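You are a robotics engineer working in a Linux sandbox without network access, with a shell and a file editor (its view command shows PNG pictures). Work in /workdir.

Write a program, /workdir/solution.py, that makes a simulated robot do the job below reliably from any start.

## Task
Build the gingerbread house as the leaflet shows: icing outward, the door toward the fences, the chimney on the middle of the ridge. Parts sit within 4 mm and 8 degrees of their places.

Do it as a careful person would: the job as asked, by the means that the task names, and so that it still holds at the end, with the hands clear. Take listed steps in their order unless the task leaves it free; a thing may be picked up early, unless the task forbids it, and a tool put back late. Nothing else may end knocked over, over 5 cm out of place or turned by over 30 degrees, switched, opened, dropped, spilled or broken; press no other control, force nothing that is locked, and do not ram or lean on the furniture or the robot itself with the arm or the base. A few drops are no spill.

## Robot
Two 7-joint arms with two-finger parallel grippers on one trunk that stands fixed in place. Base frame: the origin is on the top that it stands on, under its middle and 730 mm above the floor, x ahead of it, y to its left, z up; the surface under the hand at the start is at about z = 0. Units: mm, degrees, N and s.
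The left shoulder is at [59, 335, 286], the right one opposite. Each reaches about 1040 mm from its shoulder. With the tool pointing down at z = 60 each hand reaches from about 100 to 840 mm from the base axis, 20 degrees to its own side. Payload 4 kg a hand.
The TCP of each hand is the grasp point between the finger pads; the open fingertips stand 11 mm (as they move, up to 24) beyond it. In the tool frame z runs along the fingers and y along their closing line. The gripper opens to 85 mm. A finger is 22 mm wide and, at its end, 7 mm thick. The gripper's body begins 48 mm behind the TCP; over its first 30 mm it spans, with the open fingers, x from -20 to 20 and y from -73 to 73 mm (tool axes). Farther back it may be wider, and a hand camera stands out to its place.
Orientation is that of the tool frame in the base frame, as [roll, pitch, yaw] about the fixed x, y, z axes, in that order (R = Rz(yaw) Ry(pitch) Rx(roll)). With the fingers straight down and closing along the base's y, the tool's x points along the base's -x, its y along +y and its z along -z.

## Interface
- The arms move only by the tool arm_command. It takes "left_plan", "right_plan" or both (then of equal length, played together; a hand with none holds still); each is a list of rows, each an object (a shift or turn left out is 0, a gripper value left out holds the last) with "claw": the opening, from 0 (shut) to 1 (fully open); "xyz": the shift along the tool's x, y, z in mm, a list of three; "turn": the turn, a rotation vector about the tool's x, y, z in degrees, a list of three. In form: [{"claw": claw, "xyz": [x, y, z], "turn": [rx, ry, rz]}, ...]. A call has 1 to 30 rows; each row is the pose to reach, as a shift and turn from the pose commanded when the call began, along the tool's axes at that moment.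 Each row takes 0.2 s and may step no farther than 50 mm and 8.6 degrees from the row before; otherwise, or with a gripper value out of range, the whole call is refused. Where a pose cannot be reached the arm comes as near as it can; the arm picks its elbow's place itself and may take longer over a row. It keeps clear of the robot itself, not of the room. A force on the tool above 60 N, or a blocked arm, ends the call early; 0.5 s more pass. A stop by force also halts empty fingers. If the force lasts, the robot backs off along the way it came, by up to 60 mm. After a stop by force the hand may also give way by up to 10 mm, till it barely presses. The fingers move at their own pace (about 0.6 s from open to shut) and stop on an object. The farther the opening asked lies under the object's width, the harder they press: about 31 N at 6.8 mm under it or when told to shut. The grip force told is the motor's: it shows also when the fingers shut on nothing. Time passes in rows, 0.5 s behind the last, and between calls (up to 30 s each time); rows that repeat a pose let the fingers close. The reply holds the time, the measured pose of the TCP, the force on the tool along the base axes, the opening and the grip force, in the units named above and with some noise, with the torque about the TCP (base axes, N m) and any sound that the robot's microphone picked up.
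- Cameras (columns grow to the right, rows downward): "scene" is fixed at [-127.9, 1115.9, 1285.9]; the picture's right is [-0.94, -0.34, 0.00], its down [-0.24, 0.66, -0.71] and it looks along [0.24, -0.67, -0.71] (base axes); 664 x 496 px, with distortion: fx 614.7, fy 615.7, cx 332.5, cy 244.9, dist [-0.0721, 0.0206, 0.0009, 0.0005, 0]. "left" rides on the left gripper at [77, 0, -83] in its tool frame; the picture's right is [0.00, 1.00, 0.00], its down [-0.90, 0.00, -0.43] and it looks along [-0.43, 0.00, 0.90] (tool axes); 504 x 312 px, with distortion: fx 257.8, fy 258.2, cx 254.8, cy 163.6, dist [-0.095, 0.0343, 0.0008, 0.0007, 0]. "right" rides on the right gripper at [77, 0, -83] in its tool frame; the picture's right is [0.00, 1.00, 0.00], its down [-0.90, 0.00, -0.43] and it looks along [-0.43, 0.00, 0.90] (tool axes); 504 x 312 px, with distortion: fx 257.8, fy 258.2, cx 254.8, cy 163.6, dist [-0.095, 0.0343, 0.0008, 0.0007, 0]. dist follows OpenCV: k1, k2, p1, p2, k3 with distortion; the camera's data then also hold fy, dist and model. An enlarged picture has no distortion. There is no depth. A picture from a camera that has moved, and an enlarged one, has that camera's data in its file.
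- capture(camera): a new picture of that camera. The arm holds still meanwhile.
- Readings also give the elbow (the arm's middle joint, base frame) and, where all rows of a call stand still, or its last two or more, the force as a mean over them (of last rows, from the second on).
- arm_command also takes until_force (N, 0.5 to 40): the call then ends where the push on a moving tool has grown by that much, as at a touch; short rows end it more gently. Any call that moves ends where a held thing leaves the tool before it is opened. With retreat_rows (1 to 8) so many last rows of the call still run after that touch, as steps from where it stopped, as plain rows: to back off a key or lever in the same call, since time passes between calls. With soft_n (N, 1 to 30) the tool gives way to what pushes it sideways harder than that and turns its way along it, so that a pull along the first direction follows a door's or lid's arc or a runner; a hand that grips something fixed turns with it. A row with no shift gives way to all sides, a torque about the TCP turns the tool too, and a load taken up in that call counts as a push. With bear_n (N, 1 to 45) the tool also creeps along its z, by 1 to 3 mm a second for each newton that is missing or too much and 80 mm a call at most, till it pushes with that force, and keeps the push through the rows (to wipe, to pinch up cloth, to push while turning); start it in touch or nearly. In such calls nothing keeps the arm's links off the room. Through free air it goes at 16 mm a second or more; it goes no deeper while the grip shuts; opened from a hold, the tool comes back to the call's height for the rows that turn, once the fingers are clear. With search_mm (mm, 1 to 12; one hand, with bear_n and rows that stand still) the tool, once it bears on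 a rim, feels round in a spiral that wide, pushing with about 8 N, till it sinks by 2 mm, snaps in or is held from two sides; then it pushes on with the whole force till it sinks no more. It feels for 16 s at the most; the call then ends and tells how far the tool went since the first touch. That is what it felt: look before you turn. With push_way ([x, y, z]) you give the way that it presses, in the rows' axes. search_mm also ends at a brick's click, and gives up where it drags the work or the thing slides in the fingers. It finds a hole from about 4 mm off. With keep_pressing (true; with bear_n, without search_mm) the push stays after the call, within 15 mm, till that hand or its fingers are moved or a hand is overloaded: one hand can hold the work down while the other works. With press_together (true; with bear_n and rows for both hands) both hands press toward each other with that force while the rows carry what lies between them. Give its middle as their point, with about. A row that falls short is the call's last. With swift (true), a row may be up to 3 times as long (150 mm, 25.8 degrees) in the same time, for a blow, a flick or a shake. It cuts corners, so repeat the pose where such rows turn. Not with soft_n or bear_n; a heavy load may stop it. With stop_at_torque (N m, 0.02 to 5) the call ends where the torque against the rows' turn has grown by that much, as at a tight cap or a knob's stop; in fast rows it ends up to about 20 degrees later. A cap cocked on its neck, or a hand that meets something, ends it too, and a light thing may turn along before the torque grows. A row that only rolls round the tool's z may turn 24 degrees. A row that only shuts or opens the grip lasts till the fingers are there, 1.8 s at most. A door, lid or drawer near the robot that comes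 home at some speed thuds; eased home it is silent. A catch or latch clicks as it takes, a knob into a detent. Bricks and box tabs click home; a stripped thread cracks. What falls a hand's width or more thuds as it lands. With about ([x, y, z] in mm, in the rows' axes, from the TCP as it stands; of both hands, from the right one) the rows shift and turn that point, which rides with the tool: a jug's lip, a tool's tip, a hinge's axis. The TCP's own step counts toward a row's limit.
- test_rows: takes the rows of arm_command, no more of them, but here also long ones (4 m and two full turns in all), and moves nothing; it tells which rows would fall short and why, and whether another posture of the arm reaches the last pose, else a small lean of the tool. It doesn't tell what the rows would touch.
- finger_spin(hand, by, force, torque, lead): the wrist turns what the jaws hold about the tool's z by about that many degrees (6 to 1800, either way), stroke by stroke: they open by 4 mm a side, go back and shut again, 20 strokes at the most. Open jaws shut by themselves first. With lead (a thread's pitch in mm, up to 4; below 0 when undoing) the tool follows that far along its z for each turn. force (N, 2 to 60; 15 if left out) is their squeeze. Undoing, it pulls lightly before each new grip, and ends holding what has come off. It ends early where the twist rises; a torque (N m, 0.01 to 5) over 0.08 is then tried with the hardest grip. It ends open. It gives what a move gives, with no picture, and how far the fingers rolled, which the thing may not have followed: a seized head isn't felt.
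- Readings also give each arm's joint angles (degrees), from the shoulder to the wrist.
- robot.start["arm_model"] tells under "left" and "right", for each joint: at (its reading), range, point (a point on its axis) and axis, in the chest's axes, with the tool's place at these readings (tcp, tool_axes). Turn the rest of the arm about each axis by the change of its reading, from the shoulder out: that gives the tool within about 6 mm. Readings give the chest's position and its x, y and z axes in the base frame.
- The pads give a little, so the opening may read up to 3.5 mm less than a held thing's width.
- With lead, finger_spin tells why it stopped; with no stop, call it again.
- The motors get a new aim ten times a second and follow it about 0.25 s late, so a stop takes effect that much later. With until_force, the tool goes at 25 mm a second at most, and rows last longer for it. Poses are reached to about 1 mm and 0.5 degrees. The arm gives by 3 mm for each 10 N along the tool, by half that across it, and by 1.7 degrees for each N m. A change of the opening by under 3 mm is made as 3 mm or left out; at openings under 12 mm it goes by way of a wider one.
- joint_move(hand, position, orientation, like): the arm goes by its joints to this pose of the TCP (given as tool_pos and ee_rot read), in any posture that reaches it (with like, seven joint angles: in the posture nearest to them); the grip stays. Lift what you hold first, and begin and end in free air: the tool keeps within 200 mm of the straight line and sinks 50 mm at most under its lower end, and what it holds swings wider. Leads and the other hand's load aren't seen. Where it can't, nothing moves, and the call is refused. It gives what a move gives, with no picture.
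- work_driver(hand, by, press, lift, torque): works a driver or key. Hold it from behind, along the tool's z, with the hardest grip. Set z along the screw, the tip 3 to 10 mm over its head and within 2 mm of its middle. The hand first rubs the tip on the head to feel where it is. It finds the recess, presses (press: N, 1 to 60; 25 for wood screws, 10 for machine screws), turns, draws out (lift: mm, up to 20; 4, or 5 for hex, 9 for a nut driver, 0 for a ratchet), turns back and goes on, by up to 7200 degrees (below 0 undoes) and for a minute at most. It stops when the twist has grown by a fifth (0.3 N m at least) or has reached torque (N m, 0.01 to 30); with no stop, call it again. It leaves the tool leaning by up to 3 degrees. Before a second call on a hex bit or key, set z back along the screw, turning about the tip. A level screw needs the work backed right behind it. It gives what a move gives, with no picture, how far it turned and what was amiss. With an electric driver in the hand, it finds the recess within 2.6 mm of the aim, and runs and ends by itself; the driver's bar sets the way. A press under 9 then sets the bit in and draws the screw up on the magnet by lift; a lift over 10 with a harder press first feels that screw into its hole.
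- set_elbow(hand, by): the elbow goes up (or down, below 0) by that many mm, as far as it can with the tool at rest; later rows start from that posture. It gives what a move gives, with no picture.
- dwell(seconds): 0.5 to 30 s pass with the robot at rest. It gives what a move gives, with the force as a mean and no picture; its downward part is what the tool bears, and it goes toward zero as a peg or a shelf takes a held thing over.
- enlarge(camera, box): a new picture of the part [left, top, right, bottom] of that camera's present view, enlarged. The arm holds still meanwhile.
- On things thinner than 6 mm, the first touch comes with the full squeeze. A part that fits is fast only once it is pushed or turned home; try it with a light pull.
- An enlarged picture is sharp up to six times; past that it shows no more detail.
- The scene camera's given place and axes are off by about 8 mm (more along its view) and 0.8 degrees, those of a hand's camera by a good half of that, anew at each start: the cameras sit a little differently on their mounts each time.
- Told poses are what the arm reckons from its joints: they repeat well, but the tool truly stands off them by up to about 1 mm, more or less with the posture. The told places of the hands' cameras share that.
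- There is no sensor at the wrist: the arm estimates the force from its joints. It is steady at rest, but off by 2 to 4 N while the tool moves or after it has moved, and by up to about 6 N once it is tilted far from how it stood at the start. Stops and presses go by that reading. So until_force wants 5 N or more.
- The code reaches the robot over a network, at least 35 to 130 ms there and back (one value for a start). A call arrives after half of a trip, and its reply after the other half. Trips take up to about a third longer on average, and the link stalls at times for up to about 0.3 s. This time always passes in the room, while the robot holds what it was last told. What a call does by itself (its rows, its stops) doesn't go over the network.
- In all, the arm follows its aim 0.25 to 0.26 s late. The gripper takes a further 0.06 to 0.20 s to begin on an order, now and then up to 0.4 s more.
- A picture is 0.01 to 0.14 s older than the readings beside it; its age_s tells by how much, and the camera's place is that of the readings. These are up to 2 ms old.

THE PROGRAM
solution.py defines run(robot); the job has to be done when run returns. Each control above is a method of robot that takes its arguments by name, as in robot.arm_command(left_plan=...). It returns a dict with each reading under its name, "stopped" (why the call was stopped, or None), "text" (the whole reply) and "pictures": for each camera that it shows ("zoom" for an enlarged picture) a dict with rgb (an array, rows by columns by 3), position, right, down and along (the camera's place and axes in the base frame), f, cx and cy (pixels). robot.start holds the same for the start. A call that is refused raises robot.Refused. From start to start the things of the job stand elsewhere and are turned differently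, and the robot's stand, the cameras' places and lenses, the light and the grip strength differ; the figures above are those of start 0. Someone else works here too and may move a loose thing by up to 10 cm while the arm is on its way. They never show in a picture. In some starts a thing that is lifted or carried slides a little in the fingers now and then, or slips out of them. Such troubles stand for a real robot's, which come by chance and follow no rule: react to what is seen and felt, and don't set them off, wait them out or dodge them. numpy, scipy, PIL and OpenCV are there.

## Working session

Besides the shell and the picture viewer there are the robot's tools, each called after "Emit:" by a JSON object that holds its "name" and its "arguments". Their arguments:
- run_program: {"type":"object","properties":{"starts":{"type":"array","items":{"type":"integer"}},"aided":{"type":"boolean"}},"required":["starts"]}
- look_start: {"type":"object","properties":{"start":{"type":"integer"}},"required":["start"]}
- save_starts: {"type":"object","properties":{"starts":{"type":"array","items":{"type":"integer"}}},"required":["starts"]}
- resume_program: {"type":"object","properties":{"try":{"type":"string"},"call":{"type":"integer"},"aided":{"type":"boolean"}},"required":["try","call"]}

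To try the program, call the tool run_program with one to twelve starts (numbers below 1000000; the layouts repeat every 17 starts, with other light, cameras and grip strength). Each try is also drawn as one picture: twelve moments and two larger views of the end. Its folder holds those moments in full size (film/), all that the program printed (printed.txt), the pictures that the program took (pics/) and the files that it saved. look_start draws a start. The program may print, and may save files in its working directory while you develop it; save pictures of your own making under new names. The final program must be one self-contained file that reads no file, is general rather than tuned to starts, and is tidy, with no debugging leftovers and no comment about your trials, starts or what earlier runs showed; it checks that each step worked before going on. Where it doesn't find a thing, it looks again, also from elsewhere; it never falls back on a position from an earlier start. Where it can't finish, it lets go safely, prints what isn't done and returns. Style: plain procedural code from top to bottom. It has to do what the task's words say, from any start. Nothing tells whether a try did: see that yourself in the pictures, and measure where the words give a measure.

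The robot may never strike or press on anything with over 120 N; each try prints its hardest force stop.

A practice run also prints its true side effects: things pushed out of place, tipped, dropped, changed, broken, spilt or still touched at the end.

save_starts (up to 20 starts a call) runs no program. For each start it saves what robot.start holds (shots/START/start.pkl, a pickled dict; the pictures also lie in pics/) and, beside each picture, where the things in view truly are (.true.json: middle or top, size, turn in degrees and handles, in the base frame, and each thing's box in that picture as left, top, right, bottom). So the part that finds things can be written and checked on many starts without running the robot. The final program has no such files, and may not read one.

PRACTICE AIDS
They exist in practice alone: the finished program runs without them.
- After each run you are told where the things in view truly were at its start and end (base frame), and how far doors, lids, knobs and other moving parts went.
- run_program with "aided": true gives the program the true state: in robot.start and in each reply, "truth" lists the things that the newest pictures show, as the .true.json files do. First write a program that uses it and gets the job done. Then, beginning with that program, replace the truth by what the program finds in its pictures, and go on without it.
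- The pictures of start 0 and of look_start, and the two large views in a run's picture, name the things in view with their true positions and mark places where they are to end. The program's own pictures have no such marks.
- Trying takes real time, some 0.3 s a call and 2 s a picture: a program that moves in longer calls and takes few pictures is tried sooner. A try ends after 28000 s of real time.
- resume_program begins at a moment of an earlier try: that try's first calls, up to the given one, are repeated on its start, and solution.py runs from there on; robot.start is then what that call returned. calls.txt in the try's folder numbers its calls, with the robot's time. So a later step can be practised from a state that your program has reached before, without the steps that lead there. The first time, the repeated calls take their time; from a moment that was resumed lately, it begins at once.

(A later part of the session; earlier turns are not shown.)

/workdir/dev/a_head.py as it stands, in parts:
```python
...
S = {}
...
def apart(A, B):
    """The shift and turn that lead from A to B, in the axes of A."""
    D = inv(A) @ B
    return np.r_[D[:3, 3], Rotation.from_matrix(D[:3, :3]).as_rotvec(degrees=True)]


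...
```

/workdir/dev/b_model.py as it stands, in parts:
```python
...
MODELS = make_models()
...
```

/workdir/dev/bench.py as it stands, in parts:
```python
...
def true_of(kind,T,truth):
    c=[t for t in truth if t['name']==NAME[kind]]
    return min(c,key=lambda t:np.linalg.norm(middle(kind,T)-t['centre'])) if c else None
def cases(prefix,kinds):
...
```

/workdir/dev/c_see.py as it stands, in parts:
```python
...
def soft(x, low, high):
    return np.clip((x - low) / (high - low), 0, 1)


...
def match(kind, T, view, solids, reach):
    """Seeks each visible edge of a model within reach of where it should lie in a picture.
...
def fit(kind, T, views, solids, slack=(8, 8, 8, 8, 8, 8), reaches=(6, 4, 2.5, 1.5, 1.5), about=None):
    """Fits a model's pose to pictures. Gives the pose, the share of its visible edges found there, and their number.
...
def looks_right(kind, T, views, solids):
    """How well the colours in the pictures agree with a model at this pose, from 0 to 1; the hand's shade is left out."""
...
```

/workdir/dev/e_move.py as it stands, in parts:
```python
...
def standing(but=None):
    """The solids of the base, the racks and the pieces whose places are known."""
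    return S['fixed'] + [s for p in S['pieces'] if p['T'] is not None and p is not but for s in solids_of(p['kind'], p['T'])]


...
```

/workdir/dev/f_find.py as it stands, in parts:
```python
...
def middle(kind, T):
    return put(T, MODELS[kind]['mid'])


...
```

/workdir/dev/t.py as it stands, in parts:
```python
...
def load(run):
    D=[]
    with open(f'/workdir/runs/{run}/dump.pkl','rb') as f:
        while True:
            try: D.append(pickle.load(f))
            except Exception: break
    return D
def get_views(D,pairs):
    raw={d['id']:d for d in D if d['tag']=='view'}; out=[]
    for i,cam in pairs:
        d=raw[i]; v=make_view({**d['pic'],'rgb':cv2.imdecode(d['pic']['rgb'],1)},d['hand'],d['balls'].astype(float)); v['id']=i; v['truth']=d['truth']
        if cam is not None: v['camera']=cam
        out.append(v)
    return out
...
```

View /tmp/m.png

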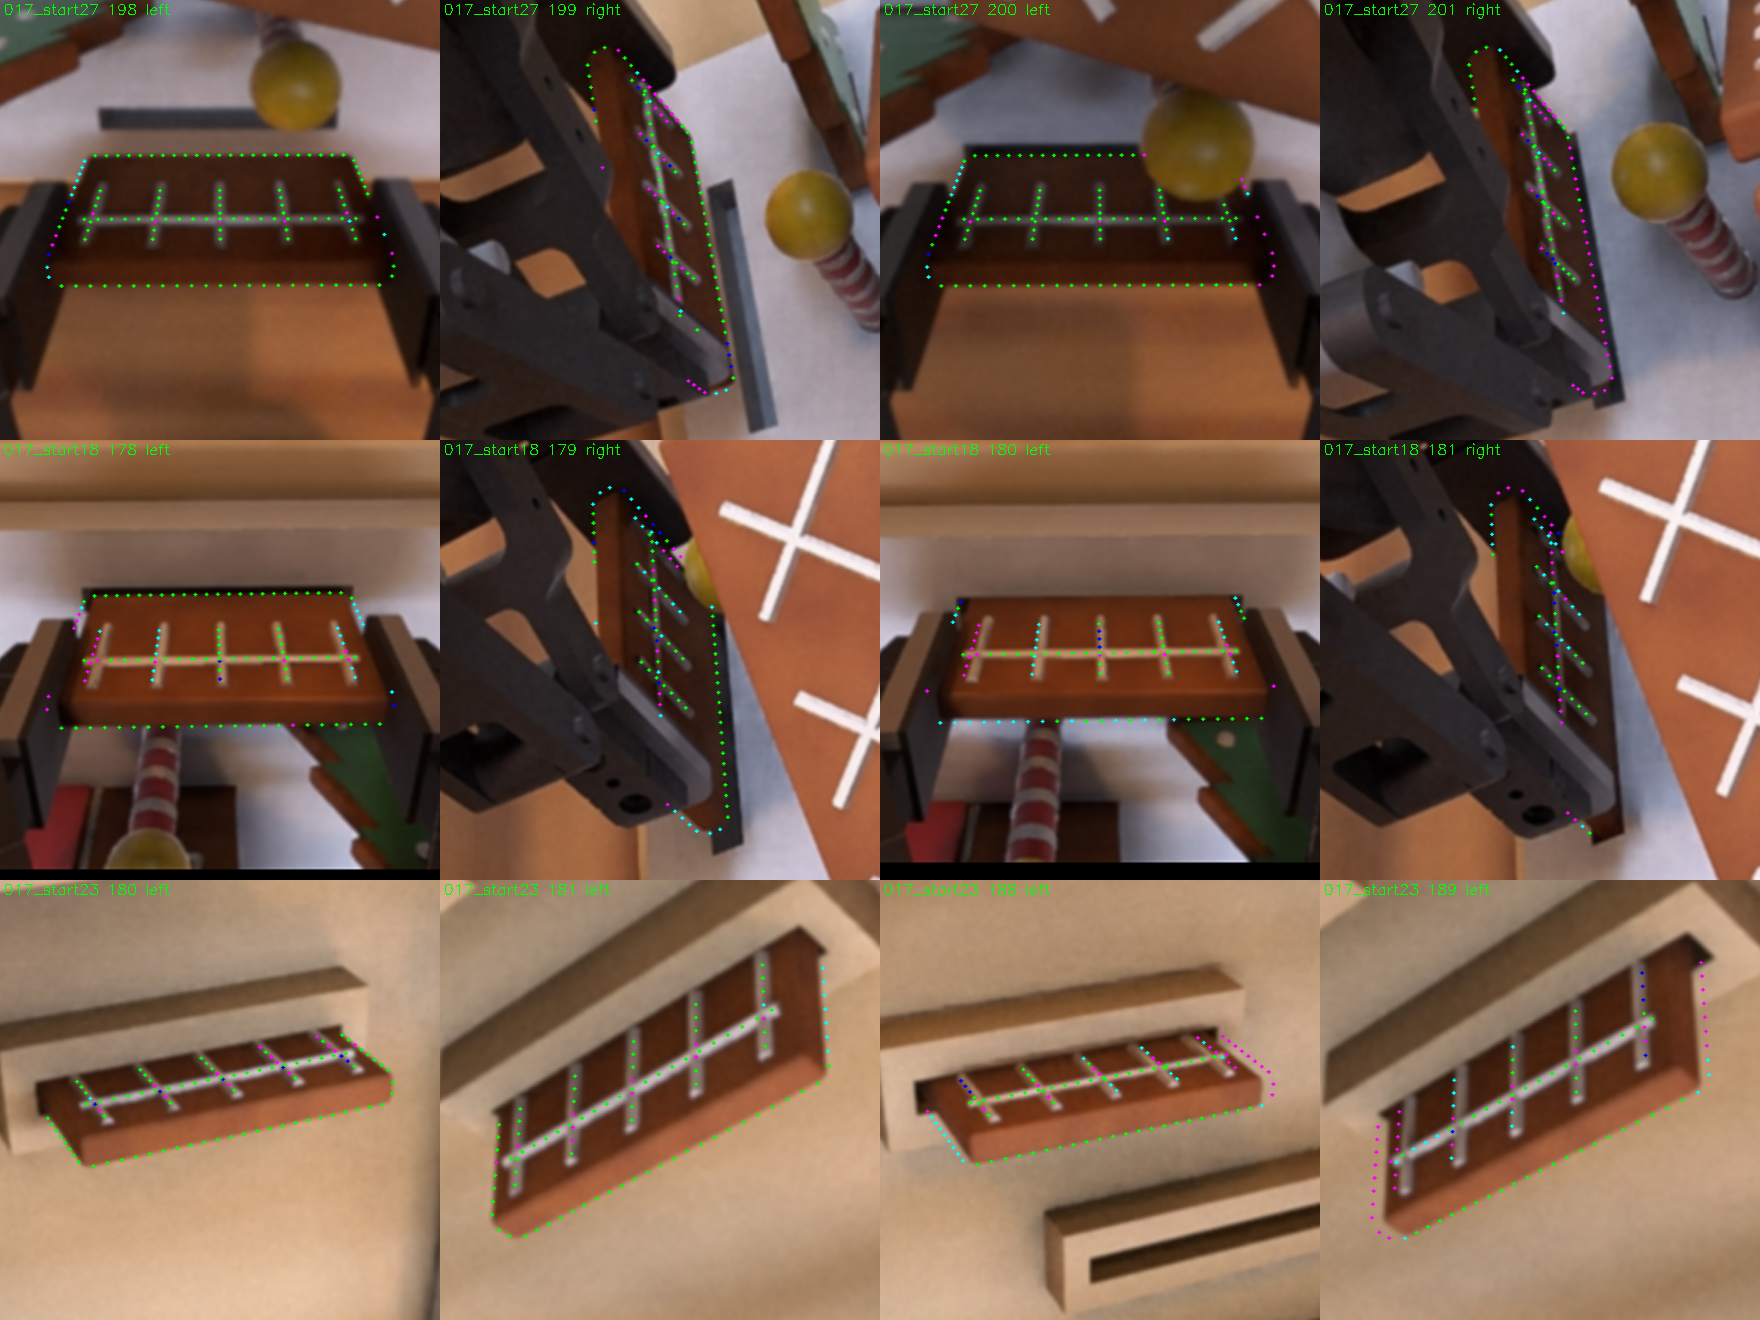

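```bash
cd /workdir; grep -h "== \|  squeeze" runs/017_start*/log.txt | awk '/==/{n=$3" "$4} /squeeze/{print n, $3,$4,$5,$6}' | sed 's/ call / /; s/left //; s/right //' | sort | awk '{k=$1; a[k]=a[k]" | "$(NF-2)" "$(NF-1)" "$NF} END{for(k in a) print k, a[k]}' | cut -c1-620; ls dev; sed -n 1,40p dev/e7.py; cat dev/base.py | head -60
```

```text
window  | 6 6.7 2.5 | 6 6.7 2.7 | 6 6.7 3.3 | 6 6.8 2.6 | 6 6.8 3.3 | 6 6.8 3.3 | 6 6.8 4.0 | 6.2 6.6 3.1 | 6.2 6.7 3.5 | 6.2 6.8 2.1 | 6.2 6.8 2.5 | 6.2 6.9 2.5
fir  | 6 6.6 2.6 | 6 6.7 2.3 | 6 6.7 2.3 | 6 6.7 3.4 | 6 6.7 3.6 | 6 6.8 2.2 | 6 6.8 2.6 | 6 6.8 2.8 | 6 6.8 3.6 | 6 6.8 3.8 | 6.2 6.6 2.1 | 6.2 6.7 2.3 | 6.2 6.7 2.5 | 6.2 6.7 3.1 | 6.2 6.7 3.2 | 6.2 6.7 3.7 | 6.2 6.7 3.8 | 6.2 6.8 2.3 | 6.2 6.8 2.5 | 6.2 6.8 2.5 | 6.2 6.8 2.6 | 6.2 6.8 4.0 | 6.2 6.8 4.2 | 6.2 6.8 4.8 | 6.2 6.9 3.1 | 6.2 6.9 3.4
fence  | 78 78.0 0.0 | 78 78.0 0.0 | 78 78.0 0.1 | 78 78.4 0.0 | 78 78.4 0.0 | 78 78.4 0.0 | 78 78.4 0.1 | 78 78.8 0.0 | 78 78.8 0.0 | 6 6.6 2.1 | 6 6.7 2.9 | 6 6.9 2.7 | 6.2 6.7 2.2 | 6.2 6.7 2.5 | 6.2 6.7 3.6 | 6.2 6.8 2.1 | 6.2 6.8 2.6 | 6.2 6.8 4.6 | 6.2 7.0 3.5 | 6.2 7.2 4.2 | 64 67.2 7.2 | 65 65.5 6.1 | 65 67.2 5.5 | 65 67.2 5.6 | 65 67.6 6.6 | 65 67.7 6.0 | 66 67.7 6.2 | 66.5 67.5 5.4 | 66.5 67.9 5.7 | 67 66.3 22.7 | 67 67.6 5.6
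chimney  | 23.0 24.8 7.2 | 23.0 25.2 5.3 | 23.0 25.2 5.3 | 25.0 27.3 7.8 | 25.0 27.4 6.7 | 25.5 27.2 7.0 | 25.5 27.2 7.1 | 25.5 27.3 6.0 | 25.5 27.6 6.4 | 25.5 27.7 6.0 | 31.0 33.6 5.1 | 31.0 33.6 6.5 | 31.5 34.1 6.7 | 31.5 34.4 6.7 | 31.5 34.4 8.2 | 44 45.6 5.7
wall  | 6 6.7 2.2 | 6 6.7 3.3 | 6 6.8 2.1 | 6 6.8 2.1 | 6 6.8 2.4 | 6 6.8 2.9 | 6 6.8 3.6 | 6 6.8 3.6 | 6 6.8 4.2 | 6 6.9 2.5 | 6 7.2 2.3 | 6.2 6.5 22.9 | 6.2 6.6 2.1 | 6.2 6.6 3.0 | 6.2 6.7 2.1 | 6.2 6.7 2.3 | 6.2 6.7 2.9 | 6.2 6.7 3.7 | 6.2 6.7 5.2 | 6.2 6.7 5.4 | 6.2 6.8 2.4 | 6.2 6.8 2.4 | 6.2 6.8 2.8 | 6.2 6.8 4.4 | 6.2 6.9 2.5
roof  | 17.5 19.9 5.5 | 18 19.6 10.0 | 18 19.6 10.3 | 18 19.9 5.1 | 18 19.9 5.1 | 18 19.9 5.9 | 18 19.9 6.6 | 18 19.9 6.9 | 18 19.9 7.8 | 18 19.9 7.9 | 18 19.9 8.2 | 18 19.9 8.3 | 18 20.0 5.6 | 18 20.0 5.8 | 18 20.0 6.4 | 18 20.0 6.5 | 18 20.0 7.2 | 18 20.0 8.6 | 18 20.0 8.9 | 18 20.0 9.4 | 18 20.0 9.8 | 18 20.1 7.4 | 18 20.1 7.8 | 18 20.4 5.4 | 18 20.4 5.8
lamp  | 13.5 16.6 8.8 | 14 16.7 6.7 | 14 16.7 8.0 | 14 16.8 11.0 | 14 16.8 11.9 | 14 16.8 5.1 | 14 16.8 6.4 | 14 16.8 6.5 | 14 16.8 7.5 | 14 16.8 8.7 | 14 16.8 9.2 | 14 16.9 8.8
door  | 6 6.7 3.1 | 6 6.8 2.5 | 6 6.8 2.5 | 6 6.8 3.3 | 6 6.9 2.8 | 6.2 6.6 4.1 | 6.2 6.7 2.1 | 6.2 6.7 2.2 | 6.2 6.7 2.9 | 6.2 6.7 3.5 | 6.2 6.8 2.8 | 6.2 6.8 4.7 | 6.2 6.8 4.9
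a_head.py
b2.py
b3.py
b4.py
b5.py
b6.py
b_model.py
base.py
bench.py
c_see.py
d_arm.py
e1.py
e2.py
e3.py
e4.py
e5.py
e6.py
e7.py
e_move.py
f_find.py
g_build.py
g_build_v1.txt
k.py
mk.sh
mo.py
mock.py
mont.py
show.py
t.py
thick.py
vis.py
x0.py
x1.py
x2.py
x3.py
z_log.py

def run(robot):
    f = open('log.txt', 'w'); np.set_printoptions(precision=2, suppress=True, linewidth=200)
    S['reading'] = robot.start
    def jm(hand, T):
        q = joints_for(hand, T)
        r = S['reading'] = robot.joint_move(hand=hand, position=list(T[:3, 3]), orientation=list(Rotation.from_matrix(T[:3, :3]).as_euler('xyz', degrees=True)), like=list(q))
        S['aim'] = T
        print('jm  ', np.r_[apart(T, tool(hand))], file=f, flush=True)
    def rows(hand, T, n, **kw):
        d, w = apart(S['aim'], T)
        r = S['reading'] = robot.arm_command(**{hand + '_plan': [dict(xyz=list(d * (i + 1) / n), turn=list(w * (i + 1) / n)) for i in range(n)]}, **kw)
        S['aim'] = T
        Q.append(r[hand + '_joint angles'] + r[hand + '_tool_pos'] + r[hand + '_ee_rot'])
        return np.r_[apart(T, tool(hand))]
    Q = []
    jm('right', shift(528, -330, 795) @ turn(y=100) @ turn(z=180 - 90))
    for x, y, yaw in ((317.3, -30.4, 90.2), (367, 26.5, 60), (367, -86, 100), (282, 68, 90)):
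        jm('left', down(x, y, 260, yaw))
        E = np.array([rows('left', down(x, y, z, yaw), 2) for z in np.linspace(250, 190, 8)])
        print('mean', E.mean(0), 'sd', E.std(0), file=f)
        E = np.array([rows('left', down(x, y, z, yaw), 2, until_force=6) for z in np.linspace(186, 160, 8)])
        print('mean', E.mean(0), 'sd', E.std(0), file=f)
    for i in range(3): print('hold', rows('left', down(x, y, 160, yaw), 2), file=f)
    for i in range(12): print('tiny', rows('left', down(x + .2 * i, y, 160, yaw), 2), Q[-1][:7], file=f)
    for i in range(6): print('back', rows('left', down(x, y, 170 + 10 * (i % 2), yaw), 2), file=f)
    np.save('q.npy', Q)
import numpy as np, cv2, pickle
from scipy.spatial.transform import Rotation as Rot

S = {}

def keep(r):
    S['r'] = r
    return r

def pose(hand):
    r = S['r']
    return np.array(r[hand + '_tool_pos'], float), Rot.from_euler('xyz', r[hand + '_ee_rot'], degrees=True).as_matrix()

def down(yaw=0.0, tilt=0.0):
    return (Rot.from_euler('z', yaw, degrees=True) * Rot.from_euler('y', -tilt, degrees=True)).as_matrix() @ np.diag([-1., 1, -1])

def go(robot, hand, p, R, claw=None, step=45., **kw):
    while True:
        p0, R0 = S.get(hand) or pose(hand)
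        d = R0.T @ (np.array(p, float) - p0)
        w = Rot.from_matrix(R0.T @ R).as_rotvec(degrees=True)
        n = max(1, int(np.ceil(max(np.linalg.norm(d) / step, np.linalg.norm(w) / 8.))))
        m = min(n, 30)
        rows = [dict(xyz=list(d * (i + 1) / n), turn=list(w * (i + 1) / n)) for i in range(m)]
        if claw is not None:
            for r in rows: r['claw'] = claw
        r = keep(robot.arm_command(**{hand + '_plan': rows}, **kw))
        S[hand] = (p0 + R0 @ d * m / n, R0 @ Rot.from_rotvec(w * m / n, degrees=True).as_matrix())
        if r['stopped']:
            print('stopped', r['stopped']); S[hand] = None
            return r
        if m == n:
            return r

CAMP = np.array([77., 0, -83])
CAMA = np.array([-0.43, 0, 0.903])

def zoom_at(robot, hand, pt, half):
    p, R = pose(hand)
    c = p + R @ CAMP
    v = R.T @ (np.array(pt, float) - c)
    x, y, z = v[1], v @ np.array([-0.903, 0, -0.43]), v @ CAMA
    r2 = (x * x + y * y) / z / z
    k = 1 - 0.095 * r2 + 0.0343 * r2 * r2
    u, w = 254.8 + 257.8 * x / z * k, 163.6 + 258.2 * y / z * k
    h = max(half * 258 / z, 42)
    u = np.clip(u, h, 504 - h); w = np.clip(w, h * .62, 312 - h * .62)
    return robot.enlarge(camera=hand, box=[int(u - h), int(w - h * .62), int(u + h), int(w + h * .62)])

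def look(robot, hand, pt, dist, yaw=0., pitch=0., off=12.):
    """camera looks at pt from dist; pitch: view's angle from straight down, toward yaw"""
    R = down(yaw, pitch - 25.5 + off)
    a = (Rot.from_euler('z', yaw, degrees=True) * Rot.from_euler('y', -pitch, degrees=True)).apply([0, 0, -1.])
    p = np.array(pt, float) - a * dist - R @ CAMP
    r = go(robot, hand, p, R)
    print('look', pt, p.round(), r[hand + '_tool_pos'], r[hand + '_ee_rot'])
    return r
```

```bash
cd /workdir/dev; cat > b7.py <<'EOF'
exec(open('/workdir/dev/bench.py').read().split("if __name__")[0])
rows=[]
for run,d,V,sol in cases(sys.argv[1],list(MODELS)):
    if d['about'] is None: continue
    k=d['kind']; t=true_of(k,d['T'],V[-1]['truth'])
    if t is None: continue
    T,share,count=fit(k,d['starts'][0],V,sol,d['slack'],about=d['about']); s1=share*soft(count,5,25)*soft(looks_right(k,T,V,sol),0,.5)
    e1=np.linalg.norm(middle(k,T)-t['centre']-( [1,0,0] if 0 else 0)); e=np.linalg.norm(middle(k,d['T'])-t['centre'])
    rows.append((run[4:],k,V[0]['id'],s1,e1,d['sure'],e,count,np.abs(apart(d['starts'][0],d['T'])).max()))
pickle.dump(rows,open('/tmp/rows%s.pkl'%sys.argv[2],'wb'))
EOF
(python3 b7.py '017_start[12]' a & python3 b7.py '017_start3' b; wait); python3 - <<'EOF'
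import pickle,numpy as np
R=pickle.load(open('/tmp/rowsa.pkl','rb'))+pickle.load(open('/tmp/rowsb.pkl','rb'))
for k in sorted({r[1] for r in R}):
    A=np.array([r[3:] for r in R if r[1]==k]); print(k,len(A),'sure1 p1/p10/med',np.percentile(A[:,0],[1,10,50]).round(2),'err1 med/p90/max',np.percentile(A[:,1],[50,90,100]).round(1),'count p10',np.percentile(A[:,4],10))
for r in R:
    if r[1]!='fence' and (r[4]>3 or r[6]>3 or r[8]>4): print(r[:3],np.round(r[3:],2).tolist())
EOF
```

```text
chimney 52 sure1 p1/p10/med [0.59 0.71 0.79] err1 med/p90/max [1.1 2.  3.6] count p10 153.1
door gable 62 sure1 p1/p10/med [0.84 0.86 0.89] err1 med/p90/max [1.8 2.6 3.1] count p10 255.4
fence 142 sure1 p1/p10/med [0.45 0.55 0.77] err1 med/p90/max [ 1.3  4.4 15.5] count p10 94.30000000000001
fir 117 sure1 p1/p10/med [0.62 0.67 0.72] err1 med/p90/max [1.9 3.  4.1] count p10 103.6
lamp 58 sure1 p1/p10/med [0.66 0.71 0.77] err1 med/p90/max [0.8 1.3 1.6] count p10 124.0
roof 77 sure1 p1/p10/med [0.54 0.78 0.85] err1 med/p90/max [1.2 2.3 3.4] count p10 592.6
wall 150 sure1 p1/p10/med [0.81 0.88 0.95] err1 med/p90/max [1.2 1.9 2.4] count p10 84.9
window gable 52 sure1 p1/p10/med [0.8  0.88 0.92] err1 med/p90/max [1.3 1.9 2.3] count p10 271.0
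('start17', 'chimney', 154) [0.74, 1.88, 0.74, 1.88, 215.0, 4.56]
('start23', 'roof', 100) [0.9, 1.78, 0.9, 1.78, 606.0, 4.45]
('start23', 'fir', 156) [0.71, 3.13, 0.71, 3.13, 156.0, 1.25]
('start23', 'fir', 158) [0.71, 3.08, 0.71, 3.08, 135.0, 0.18]
('start24', 'roof', 96) [0.65, 3.19, 0.65, 3.19, 632.0, 3.11]
('start24', 'roof', 98) [0.54, 3.17, 0.54, 3.17, 637.0, 0.59]
('start24', 'roof', 100) [0.53, 3.39, 0.53, 3.39, 637.0, 0.63]
('start24', 'lamp', 162) [0.81, 1.04, 0.81, 1.04, 166.0, 5.64]
('start27', 'chimney', 130) [0.89, 0.72, 0.89, 0.72, 184.0, 9.42]
('start33', 'door gable', 32) [0.91, 3.11, 0.91, 3.11, 461.0, 0.54]
('start33', 'chimney', 140) [0.89, 3.6, 0.89, 3.6, 145.0, 4.03]
('start33', 'fir', 158) [0.69, 3.68, 0.69, 3.68, 130.0, 2.46]
('start33', 'fir', 160) [0.73, 3.6, 0.73, 3.6, 130.0, 0.26]
('start33', 'fir', 162) [0.69, 4.12, 0.69, 4.12, 111.0, 0.18]
('start33', 'fir', 164) [0.71, 4.04, 0.71, 4.04, 95.0, 1.36]
('start33', 'fir', 174) [0.7, 3.62, 0.7, 3.62, 133.0, 2.25]
('start33', 'fir', 176) [0.67, 3.66, 0.67, 3.66, 133.0, 0.57]
('start33', 'fir', 178) [0.67, 3.66, 0.67, 3.66, 112.0, 0.8]
('start33', 'fir', 180) [0.67, 4.03, 0.67, 4.03, 97.0, 0.5]
('start33', 'fir', 194) [0.76, 3.08, 0.76, 3.08, 130.0, 0.68]
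('start33', 'fir', 196) [0.69, 3.66, 0.69, 3.66, 115.0, 0.4]
```

```bash
cd /workdir; grep -h "calibrate" runs/017_start{33,24,23,17}/log.txt | cut -c1-200;  sed -n '/== door gable/,/== window/p' runs/017_start17/log.txt | cut -c1-200 | head -34; sed -n '/== left fir/,/== right fir/p' runs/017_start33/log.txt | cut -c1-200; sed -n '/== left roof/,/== right roof/p' runs/017_start2[34]/log.txt | cut -c1-200 | head -36
```

```text
  26 calibrate right 1.00 [ 5.  -2.   6.2  0.1 -0.  -0.3] [334.   20.   33.1  -0.   -0.    0.6] true [332, 20, 23] yaw -90 tilt 0 err [ 2.   0.  -0.9]
  67 calibrate left 0.99 [-5.5 -0.1 -1.8  0.1 -0.1  0. ] [331.7  19.6  35.2   0.    0.    0.1] true [332, 20, 23] yaw -90 tilt 0 err [-0.3 -0.4  1.2]
  26 calibrate right 0.96 [-3.4 -1.6  4.7  0.1 -0.  -0.5] [331.1 -30.3  32.2  -0.   -0.    0.1] true [332, -30, 23] yaw -90 tilt 0 err [-0.9 -0.3 -1.8]
  67 calibrate left 1.00 [ 3.2  0.2 -1.7 -0.4  0.   0.1] [332.1 -28.9  34.6   0.   -0.    0.3] true [332, -30, 23] yaw -90 tilt 0 err [0.1 1.1 0.6]
  23 calibrate right 1.00 [ 3.2  1.7  6.5 -0.2 -0.2 -0.2] [332.3 -29.8  33.2  -0.   -0.    0.2] true [332, -30, 23] yaw -90 tilt 0 err [ 0.3  0.2 -0.8]
  64 calibrate left 0.99 [ 5.2  1.9  1.   0.  -0.5  0.2] [334.4 -30.2  33.6  -0.   -0.1  -0. ] true [332, -30, 23] yaw -90 tilt 0 err [ 2.4 -0.2 -0.4]
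  25 calibrate right 0.99 [-0.4 -3.4 -4.8  0.2 -0.5 -0.2] [333.  -30.7  33.3   0.   -0.    0.1] true [332, -30, 23] yaw -90 tilt 0 err [ 1.  -0.7 -0.7]
  66 calibrate left 0.99 [ 2.2 -4.5  5.   0.4 -0.2 -0. ] [330.6 -30.4  35.   -0.    0.    0. ] true [332, -30, 23] yaw -90 tilt 0 err [-1.4 -0.4  1. ]
  85 == door gable call 45 real 172
 110   confirm True v[26, 27] sure 0.78 moved [ 0.  -0.1  1.2  0.3 -0.3  0.1] true [470, 240, 76] yaw -90 tilt 0 err [ 0.6 -0.6  1.1]
 110   grip left w 7 lean 0 yaw 90
 124   still True v28 [ 0.1  0.2 -0.3 -0.   0.2 -0.1] true [470, 240, 76] yaw -90 tilt 0 err [ 0.9 -0.4  0.8]
 129   still True v29 [ 0.2  0.1 -0.2 -0.  -0.1  0. ] true [470, 240, 76] yaw -90 tilt 0 err [ 1.  -0.3  0.6]
 136   squeeze True 6 6.9 2.8
 149     held v[30, 31] sure 0.90 moved [ 0.8 -0.6 -0.6 -0.  -0.6  0.1] | goal [ 0.5  0.  41.5  0.2 -0.5  0. ] true [315, -30, 125] yaw -90 tilt 0 err [ 1.7 -0.8  0.5]
 152     held v[32, 33] sure 0.91 moved [ 0.7  0.6 -0.6  0.2 -0.4  0.2] | goal [ 0.3  1.  16.4  0.3 -0.4  0.2] true [315, -30, 101] yaw -90 tilt 0 err [ 1.6  0.1 -0.6]
 153     held v[34, 35] sure 0.89 moved [ 0.9  0.6 -0.5  0.3 -0.2  0.2] | goal [ 0.2  1.1 17.1  0.4 -0.1  0.4] true [315, -30, 102] yaw -90 tilt 1 err [ 1.8  0.  -0.9]
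 154     held v[36, 37] sure 0.90 moved [-1.5 -1.   1.1 -0.5  0.6 -0.4] | goal [-2.  -1.3 19.1 -0.6  0.7 -0.4] true [314, -30, 103] yaw -90 tilt 1 err [ 1.4 -1.2  0.1]
 154   lined False [-2.  -1.3  1.1 -0.6  0.7 -0.4]
 156   HITCH it does not go in
 158     held v[38, 39] sure 0.89 moved [ 0.7  0.4 -0.5  0.2 -0.4  0.2] | goal [ 0.1  0.9 41.2  0.2 -0.1  0.3] true [315, -30, 126] yaw -90 tilt 0 err [ 1.7  0.1 -0.8]
 162     held v[40, 41] sure 0.89 moved [ 0.4  0.2  0.1  0.3 -0.   0.2] | goal [-0.3  1.  17.5  0.5 -0.1  0.5] true [314, -30, 102] yaw -90 tilt 0 err [ 2.3 -0.2 -0.5]
 163     held v[42, 43] sure 0.88 moved [-0.7 -0.5  0.3 -0.4  0.4 -0.3] | goal [-1.4 -1.2 18.  -0.6  0.6 -0.3] true [315, -30, 102] yaw -90 tilt 1 err [ 1. -1.  0.]
 164     held v[44, 45] sure 0.92 moved [ 0.5 -0.  -0.2  0.2 -0.4  0.2] | goal [ 0.3  0.6 17.7  0.4 -0.4 -0.1] true [315, -30, 102] yaw -90 tilt 0 err [ 1.6 -0.4 -0.3]
 164   lined True [ 0.3  0.6 -0.3  0.4 -0.4 -0.1]
 166     held v[46, 47] sure 0.90 moved [-0.5 -0.2  0.1 -0.2  0.3 -0.2] | goal [ 0.3  0.7  9.1  0.2 -0.2 -0.2] true [315, -30, 93] yaw -90 tilt 0 err [ 1.7 -0.1  0.1]
 168     held v[48, 49] sure 0.89 moved [-0.5  0.1 -0.3 -0.1  0.1 -0. ] | goal [ 0.2  0.3  0.1  0.1 -0.1 -0.2] true [315, -30, 84] yaw -90 tilt 0 err [ 1.9 -0.4  0.1]
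 168   sink door gable True [ 0.2  0.3  0.1  0.1 -0.1 -0.2] 2.1
 173   sits door gable True [0.6 0.2] v[50, 51] sure 0.93 moved [ 0.1 -0.5 -0.5 -0.1  0.1  0.4] true [316, -30, 84] yaw -90 tilt 0 err [ 1.1 -0.8 -0.3]
 173 == window gable call 105 real 277
 588 == left fir call 362 real 848
 600   confirm True v[152, 153] sure 0.69 moved [-0.2 -0.2  1.  -0.2  1.3  0.5] true [357, 340, 53] yaw -90 tilt 0 err [-0.4 -0.5  0.4]
 600   grip left w 7 lean 0 yaw -90
 606   still True v154 [ 0.1 -0.  -0.   0.  -0.2 -0. ] true [357, 340, 53] yaw -90 tilt 0 err [-0.3 -0.5  0.4]
 611   still True v155 [ 0.2  0.1 -0.1  0.2 -0.3 -0.1] true [357, 340, 53] yaw -90 tilt 0 err [-0.4 -0.5  0.3]
 612   squeeze True 6.2 6.7 2.5
 624     held v[156, 157] sure 0.71 moved [ 1.  -0.4 -1.6 -0.2 -0.6  0.2] | goal [ 1.2 -0.5 76.4 -0.2 -0.6  0.3] true [283, 118, 139] yaw -90 tilt 0 err [ 0.1 -0.8 -1.7]
 630     held v[158, 159] sure 0.69 moved [-0.4  1.4 -2.5 -0.2  0.3 -0.3] | goal [-0.6  1.1 15.5  0.   0.1 -0.5] true [282, 118, 80] yaw -90 tilt 0 err [-0.3  0.6 -3.6]
 632     held v[160, 161] sure 0.73 moved [ 0.3 -0.2 -0.1 -0.1 -0.1  0. ] | goal [ 0.2  0.2 17.6 -0.1 -0.  -0.4] true [282, 117, 82] yaw -90 tilt 0 err [ 0.5  0.9 -3.5]
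 632   lined True [ 0.2  0.2 -0.4 -0.1 -0.  -0.4]
 635     held v[162, 163] sure 0.69 moved [ 0.1 -0.1 -0.2  0.  -0.2 -0. ] | goal [ 0.1 -0.4 10.1 -0.  -0.2 -0.5] true [282, 116, 75] yaw -90 tilt 0 err [ 0.2  1.2 -3.9]
 639     held v[164, 165] sure 0.71 moved [ 0.4  1.4  0.2  1.1 -0.4 -0.4] | goal [ 0.4  1.  -0.9  1.  -0.7 -0.9] true [282, 117, 64] yaw -90 tilt 1 err [ 0.3  0.8 -3.9]
 639   sink left fir True [ 0.4  1.  -0.9  1.  -0.7 -0.9] 2.1
 645   sits left fir False [3.8 0.7] v[166, 167] sure 0.83 moved [-0.4 -0.3 -2.8 -1.2  0.   0.6] true [282, 118, 61] yaw -90 tilt 0 err [-0.1  0.5 -3.8]
 657   confirm True v[168, 169] sure 0.71 moved [ 0.5  0.   2.7 -0.2  0.7 -0.4] true [282, 118, 61] yaw -90 tilt 0 err [-0.8 -0.8 -0.1]
 657   grip left w 7 lean 0 yaw -90
 662   still True v170 [ 0.2 -0.  -0.  -0.  -0.2 -0.1] true [282, 118, 61] yaw -90 tilt 0 err [-0.7 -0.8 -0.1]
 667   still True v171 [ 0.2 -0.   0.  -0.  -0.2 -0.1] true [282, 118, 61] yaw -90 tilt 0 err [-0.6 -0.8 -0.1]
 669   squeeze True 6.2 6.7 3.1
 676     held v[172, 173] sure 0.75 moved [ 0.2 -0.1 -1.3  0.2 -0.2  0.3] | goal [ 0.7 -0.3 76.4  0.1 -0.2  0.3] true [283, 118, 138] yaw -89 tilt 0 err [-0.1 -0.9 -0.6]
 681     held v[174, 175] sure 0.70 moved [ 0.6  0.7 -2.3 -0.5 -0.3  0. ] | goal [ 0.4  1.  15.6 -0.3 -0.4 -0.1] true [282, 118, 80] yaw -90 tilt 0 err [ 0.5  0.8 -3.5]
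 683     held v[176, 177] sure 0.67 moved [-0.1 -0.6 -0.2 -0.3  0.2 -0.3] | goal [-0.4  0.1 17.5 -0.2  0.1 -0.4] true [282, 117, 82] yaw -90 tilt 1 err [-0.1  0.8 -3.6]
 683   lined True [-0.4  0.1 -0.5 -0.2  0.1 -0.4]
 686     held v[178, 179] sure 0.67 moved [-0.4  0.8  0.1  0.4  0.1 -0.2] | goal [-0.4  0.3  9.5  0.2  0.2 -0.6] true [282, 117, 74] yaw -90 tilt 1 err [ 0.   0.7 -3.6]
 689     held v[180, 181] sure 0.67 moved [ 0.5 -0.  -0.1 -0.2 -0.5 -0.3] | goal [ 0.1  0.4  0.2 -0.  -0.3 -0.9] true [282, 117, 65] yaw -90 tilt 1 err [ 0.3  1.  -3.9]
 689   sink left fir True [ 0.1  0.4  0.2 -0.  -0.3 -0.9] 2.9
 695   sits left fir False [3.6 1. ] v[182, 183] sure 0.82 moved [-0.1 -0.  -3.7 -0.1 -0.4  0.1] true [282, 117, 61] yaw -90 tilt 0 err [-0.1  1.  -3.6]
 707   confirm True v[184, 185] sure 0.72 moved [ 0.4 -0.1  2.5 -0.2  0.8 -0.2] true [282, 117, 61] yaw -90 tilt 0 err [-0.9 -0.1 -0. ]
 707   grip left w 7 lean 0 yaw 90
 723   still True v186 [ 0.1 -0.  -0.  -0.  -0.  -0.3] true [282, 117, 61] yaw -90 tilt 0 err [-0.8 -0.1 -0. ]
 728   still True v187 [ 0.1  0.  -0.   0.  -0.  -0.1] true [282, 117, 61] yaw -90 tilt 0 err [-0.7 -0.1 -0. ]
 729   squeeze True 6.2 6.7 3.2
 737     held v[188, 189] sure 0.75 moved [ 0.6 -0.1 -0.9  0.5 -0.3 -0.1] | goal [ 0.9  0.2 77.1  0.5 -0.6 -0.1] true [282, 118, 139] yaw -89 tilt 1 err [ 0.8 -0.6 -0.9]
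 742     held v[190, 191] sure 0.75 moved [-0.3  0.3 -1.3 -0.5  0.1 -0.1] | goal [ 0.1  0.6 16.5 -0.2  0.1 -0.1] true [282, 118, 80] yaw -89 tilt 0 err [ 0.4  0.3 -2.5]
 745     held v[192, 193] sure 0.73 moved [ 0.4  0.1 -0.1 -0.5 -0.4 -0.2] | goal [ 0.8  0.2 17.7 -0.8 -0.5 -0.4] true [282, 118, 81] yaw -89 tilt 0 err [ 0.7  0.3 -2.4]
 747     held v[194, 195] sure 0.76 moved [-0.2  0.2 -0.7 -0.1  0.1 -0.2] | goal [-0.5 -0.1 17.  -0.1  0.4 -0.1] true [282, 117, 81] yaw -89 tilt 1 err [ 0.1  0.5 -3. ]
 747   lined True [-0.5 -0.1 -1.  -0.1  0.4 -0.1]
 749     held v[196, 197] sure 0.69 moved [ 0.1 -0.1  0.4 -0.4 -0.2 -0.1] | goal [-0.4  0.1  9.5 -0.4  0.2 -0.2] true [282, 117, 74] yaw -89 tilt 1 err [ 0.   0.9 -3.5]
 752     held v[198, 199] sure 0.68 moved [-0.1  0.1 -0.3  0.2 -0.1  0. ] | goal [-0.   0.1  0.5 -0.2  0.1 -0.2] true [282, 117, 64] yaw -89 tilt 1 err [ 0.4  0.8 -2.6]
 752   sink left fir True [-0.   0.1  0.5 -0.2  0.1 -0.2] 3.1
 759   sits left fir True [0.9 0.5] v[200, 201] sure 0.83 moved [-0.2 -0.4 -1.3  0.2  0.3 -0. ] true [282, 118, 61] yaw -89 tilt 0 err [ 0.4 -0.8 -0.9]
 759 == right fir call 476 real 1058
 360 == left roof call 218 real 546
 372   confirm True v[96, 97] sure 0.95 moved [ 0.1 -0.4  0.5  0.1 -0.2 -0. ] true [267, 205, 25] yaw 0 tilt 0 err [ 1.4  0.7 -1.3]
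 372   grip right w 21 lean 0 yaw -0
 387   still True v98 [-0.1  0.  -0.  -0.  -0.   0. ] true [267, 205, 25] yaw 0 tilt 0 err [ 1.2  0.8 -1.3]
 390   still True v99 [-1.1 -0.6 -0.5 -0.   0.5  0.2] true [267, 205, 25] yaw 0 tilt 0 err [ 0.3  0.2 -1.8]
 392   squeeze True 18 20.0 9.4
 403     held v[100, 101] sure 0.90 moved [ 4.  -1.6 -1.7 -0.4 -4.4 -1.2] | goal [-13.8  -1.5  20.5  -0.5  -4.4  -1. ] true [368, 16, 153] yaw -91 tilt 36 err [ 1.5 -0.4 -0.9]
 403   HITCH it has turned too far in the fingers
 427     held v[102, 103] sure 0.88 moved [ 1.3 -1.7  0.3 -0.5  0.2  0.1] | goal [-16.5  -1.5  22.7  -0.3   0.4  -0. ] true [369, 16, 156] yaw 90 tilt 40 err [ 0.6 -0.2 -1.1]
 430     held v[104, 105] sure 0.86 moved [-0.1 -0.5  0.2  0.1 -0.2  0. ] | goal [-2.4 -0.3  4.6 -0.1 -0.3  0.1] true [367, 15, 132] yaw 90 tilt 40 err [ 1.5 -0.3  0.1]
 430   lined True [ 0.1 -0.3  0.6 -0.1 -0.3  0.1]
 432     held v[106, 107] sure 0.87 moved [-0.1  0.2 -0.1 -0.1  0.4 -0. ] | goal [-0.3 -0.5  0.4 -0.3  0.1  0.1] true [368, 14, 128] yaw 90 tilt 40 err [ 0.6 -0.3 -0.5]
 432   sink left roof True [ 0.2 -0.5 -0.  -0.3  0.1  0.1] 9.1
 436   sits left roof True [0.6 0.5] v[108, 109] sure 0.89 moved [ 0.6 -0.1 -0.2 -0.1 -0.   0.3] true [368, 14, 127] yaw 90 tilt 40 err [ 0.7  0.  -0.1]
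 436 == right roof call 258 real 636
 374 == left roof call 211 real 573
 385   confirm True v[92, 93] sure 0.92 moved [-0.2 -0.3  0.2 -0.1  0.3  0.1] true [214, 216, 25] yaw 130 tilt 0 err [0.1 1.  0.1]
 385   grip right w 21 lean 0 yaw -49
 405   still True v94 [-0.   0.1  0.   0.  -0.   0. ] true [214, 216, 25] yaw 130 tilt 0 err [0.1 1.  0.2]
 409   still True v95 [-0.1  0.1  0.   0.   0.   0.1] true [214, 216, 25] yaw 130 tilt 0 err [0.1 0.8 0.2]
 410   squeeze True 18 20.4 5.8
 421     held v[96, 97] sure 0.65 moved [ 0.5  0.6 -3.1 -0.3 -0.9 -0.4] | goal [-17.7   0.3  19.   -0.5  -0.8  -0.4] true [367, 13, 156] yaw 90 tilt 40 err [-1.  -0.3 -3. ]
 427     held v[98, 99] sure 0.54 moved [-0.  -0.2 -0.6 -0.  -0.   0. ] | goal [-3.  -0.1  3.3 -0.   0.2  0. ] true [368, 15, 134] yaw 90 tilt 41 err [-1.5 -1.  -2.6]
 427   lined True [-0.5 -0.1 -0.7 -0.   0.2  0. ]
 430     held v[100, 101] sure 0.53 moved [-0.   0.6 -0.4  0.   0.1  0.1] | goal [-0.6  0.1  0.   0.   0.3  0. ] true [368, 15, 130] yaw 90 tilt 41 err [-1.7 -1.2 -2.7]
 430   sink left roof True [-0.1  0.1 -0.4  0.   0.3  0. ] 5.5
 438   sits left roof True [1.2 0.5] v[102, 103] sure 0.90 moved [ 1.2 -1.1 -0.2 -0.4 -0.4  0.3] true [368, 14, 127] yaw 90 tilt 40 err [-0.7  0.6 -0.6]
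 438 == right roof call 245 real 649
```

```bash
cd /workdir/dev; cat > c1.py <<'EOF'
# cache edge matches of pieces and base per view
exec(open('/workdir/dev/bench.py').read().split("if __name__")[0])
for f in sorted(glob.glob(f'/workdir/runs/{sys.argv[1]}/dump.pkl')):
    run=f.split('/')[-2]; D=load(run); out=dict(fits=[],cal={})
    st=[d for d in D if d['tag']=='stock'][0]; S.update(st['state']); used=[i for i,_ in st['views']]
    raw=[d for d in D if d['tag']=='view']; bt=[t['centre'] for d in raw for t in d['truth'] if t['name']=='slotted base'][0]
    out['true base']=np.array([*bt[:2],34.]); out['base']=S['base']; out['mount']=dict(S['mount'])
    ids=[d['id'] for d in raw if 2<=d['id']<max(used) and d['id'] not in used]
    for v in get_views(D,[(i,None) for i in ids+used]):
        B=fit('base',S['base'],[v],[],(3,3,3,1,1,1),(4,2.5,1.5),v['camera'])[0]
        out['cal'][v['id']]=dict(hand=v['hand'],told=v['told'],K=v['K'],rows=match('base',B,v,[],1.5),cal=v['id'] in ids)
    for d in D:
        if d['tag']!='fit' or d['sure']<.5: continue
        S.update(d['state']); V=get_views(D,d['views']); k=d['kind']; t=true_of(k,d['T'],V[-1]['truth'])
        if t is None or np.linalg.norm(middle(k,d['T'])-t['centre'])>5 or len(V)!=2: continue
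        ps=[p for p in S['pieces'] if p['kind']==k and p['T'] is not None]; piece=min(ps,key=lambda p:np.linalg.norm(p['T'][:3,3]-d['T'][:3,3])) if ps else None
        sol=standing(piece); vs=[]
        for v in V:
            rows=match(k,d['T'],v,sol,2); cam=v['camera']; brows=match('base',S['base'],v,standing()[1:],2)
            vs.append(dict(id=v['id'],hand=v['hand'],told=v['told'],K=v['K'],camera=cam,rows=rows,brows=brows))
        out['fits'].append(dict(kind=k,T=d['T'],true=t,views=vs,slack=d['slack'],about=d['about'],holder=next(iter(S['held']),None),typ='held' if d['about'] is not None else 'sits' if d['slack'][0]==3 else 'conf'))
    pickle.dump(out,open(f'/tmp/c_{run}.pkl','wb'))
EOF
time (python3 c1.py '017_start[13]*' & python3 c1.py '017_start2*'; wait); ls /tmp/c_*
```

```text
/tmp/c_017_start17.pkl
/tmp/c_017_start18.pkl
/tmp/c_017_start19.pkl
/tmp/c_017_start22.pkl
/tmp/c_017_start23.pkl
/tmp/c_017_start24.pkl
/tmp/c_017_start26.pkl
/tmp/c_017_start27.pkl
/tmp/c_017_start29.pkl
/tmp/c_017_start30.pkl
/tmp/c_017_start32.pkl
/tmp/c_017_start33.pkl
real	0m28.805s
user	0m55.863s
sys	0m0.876s
```

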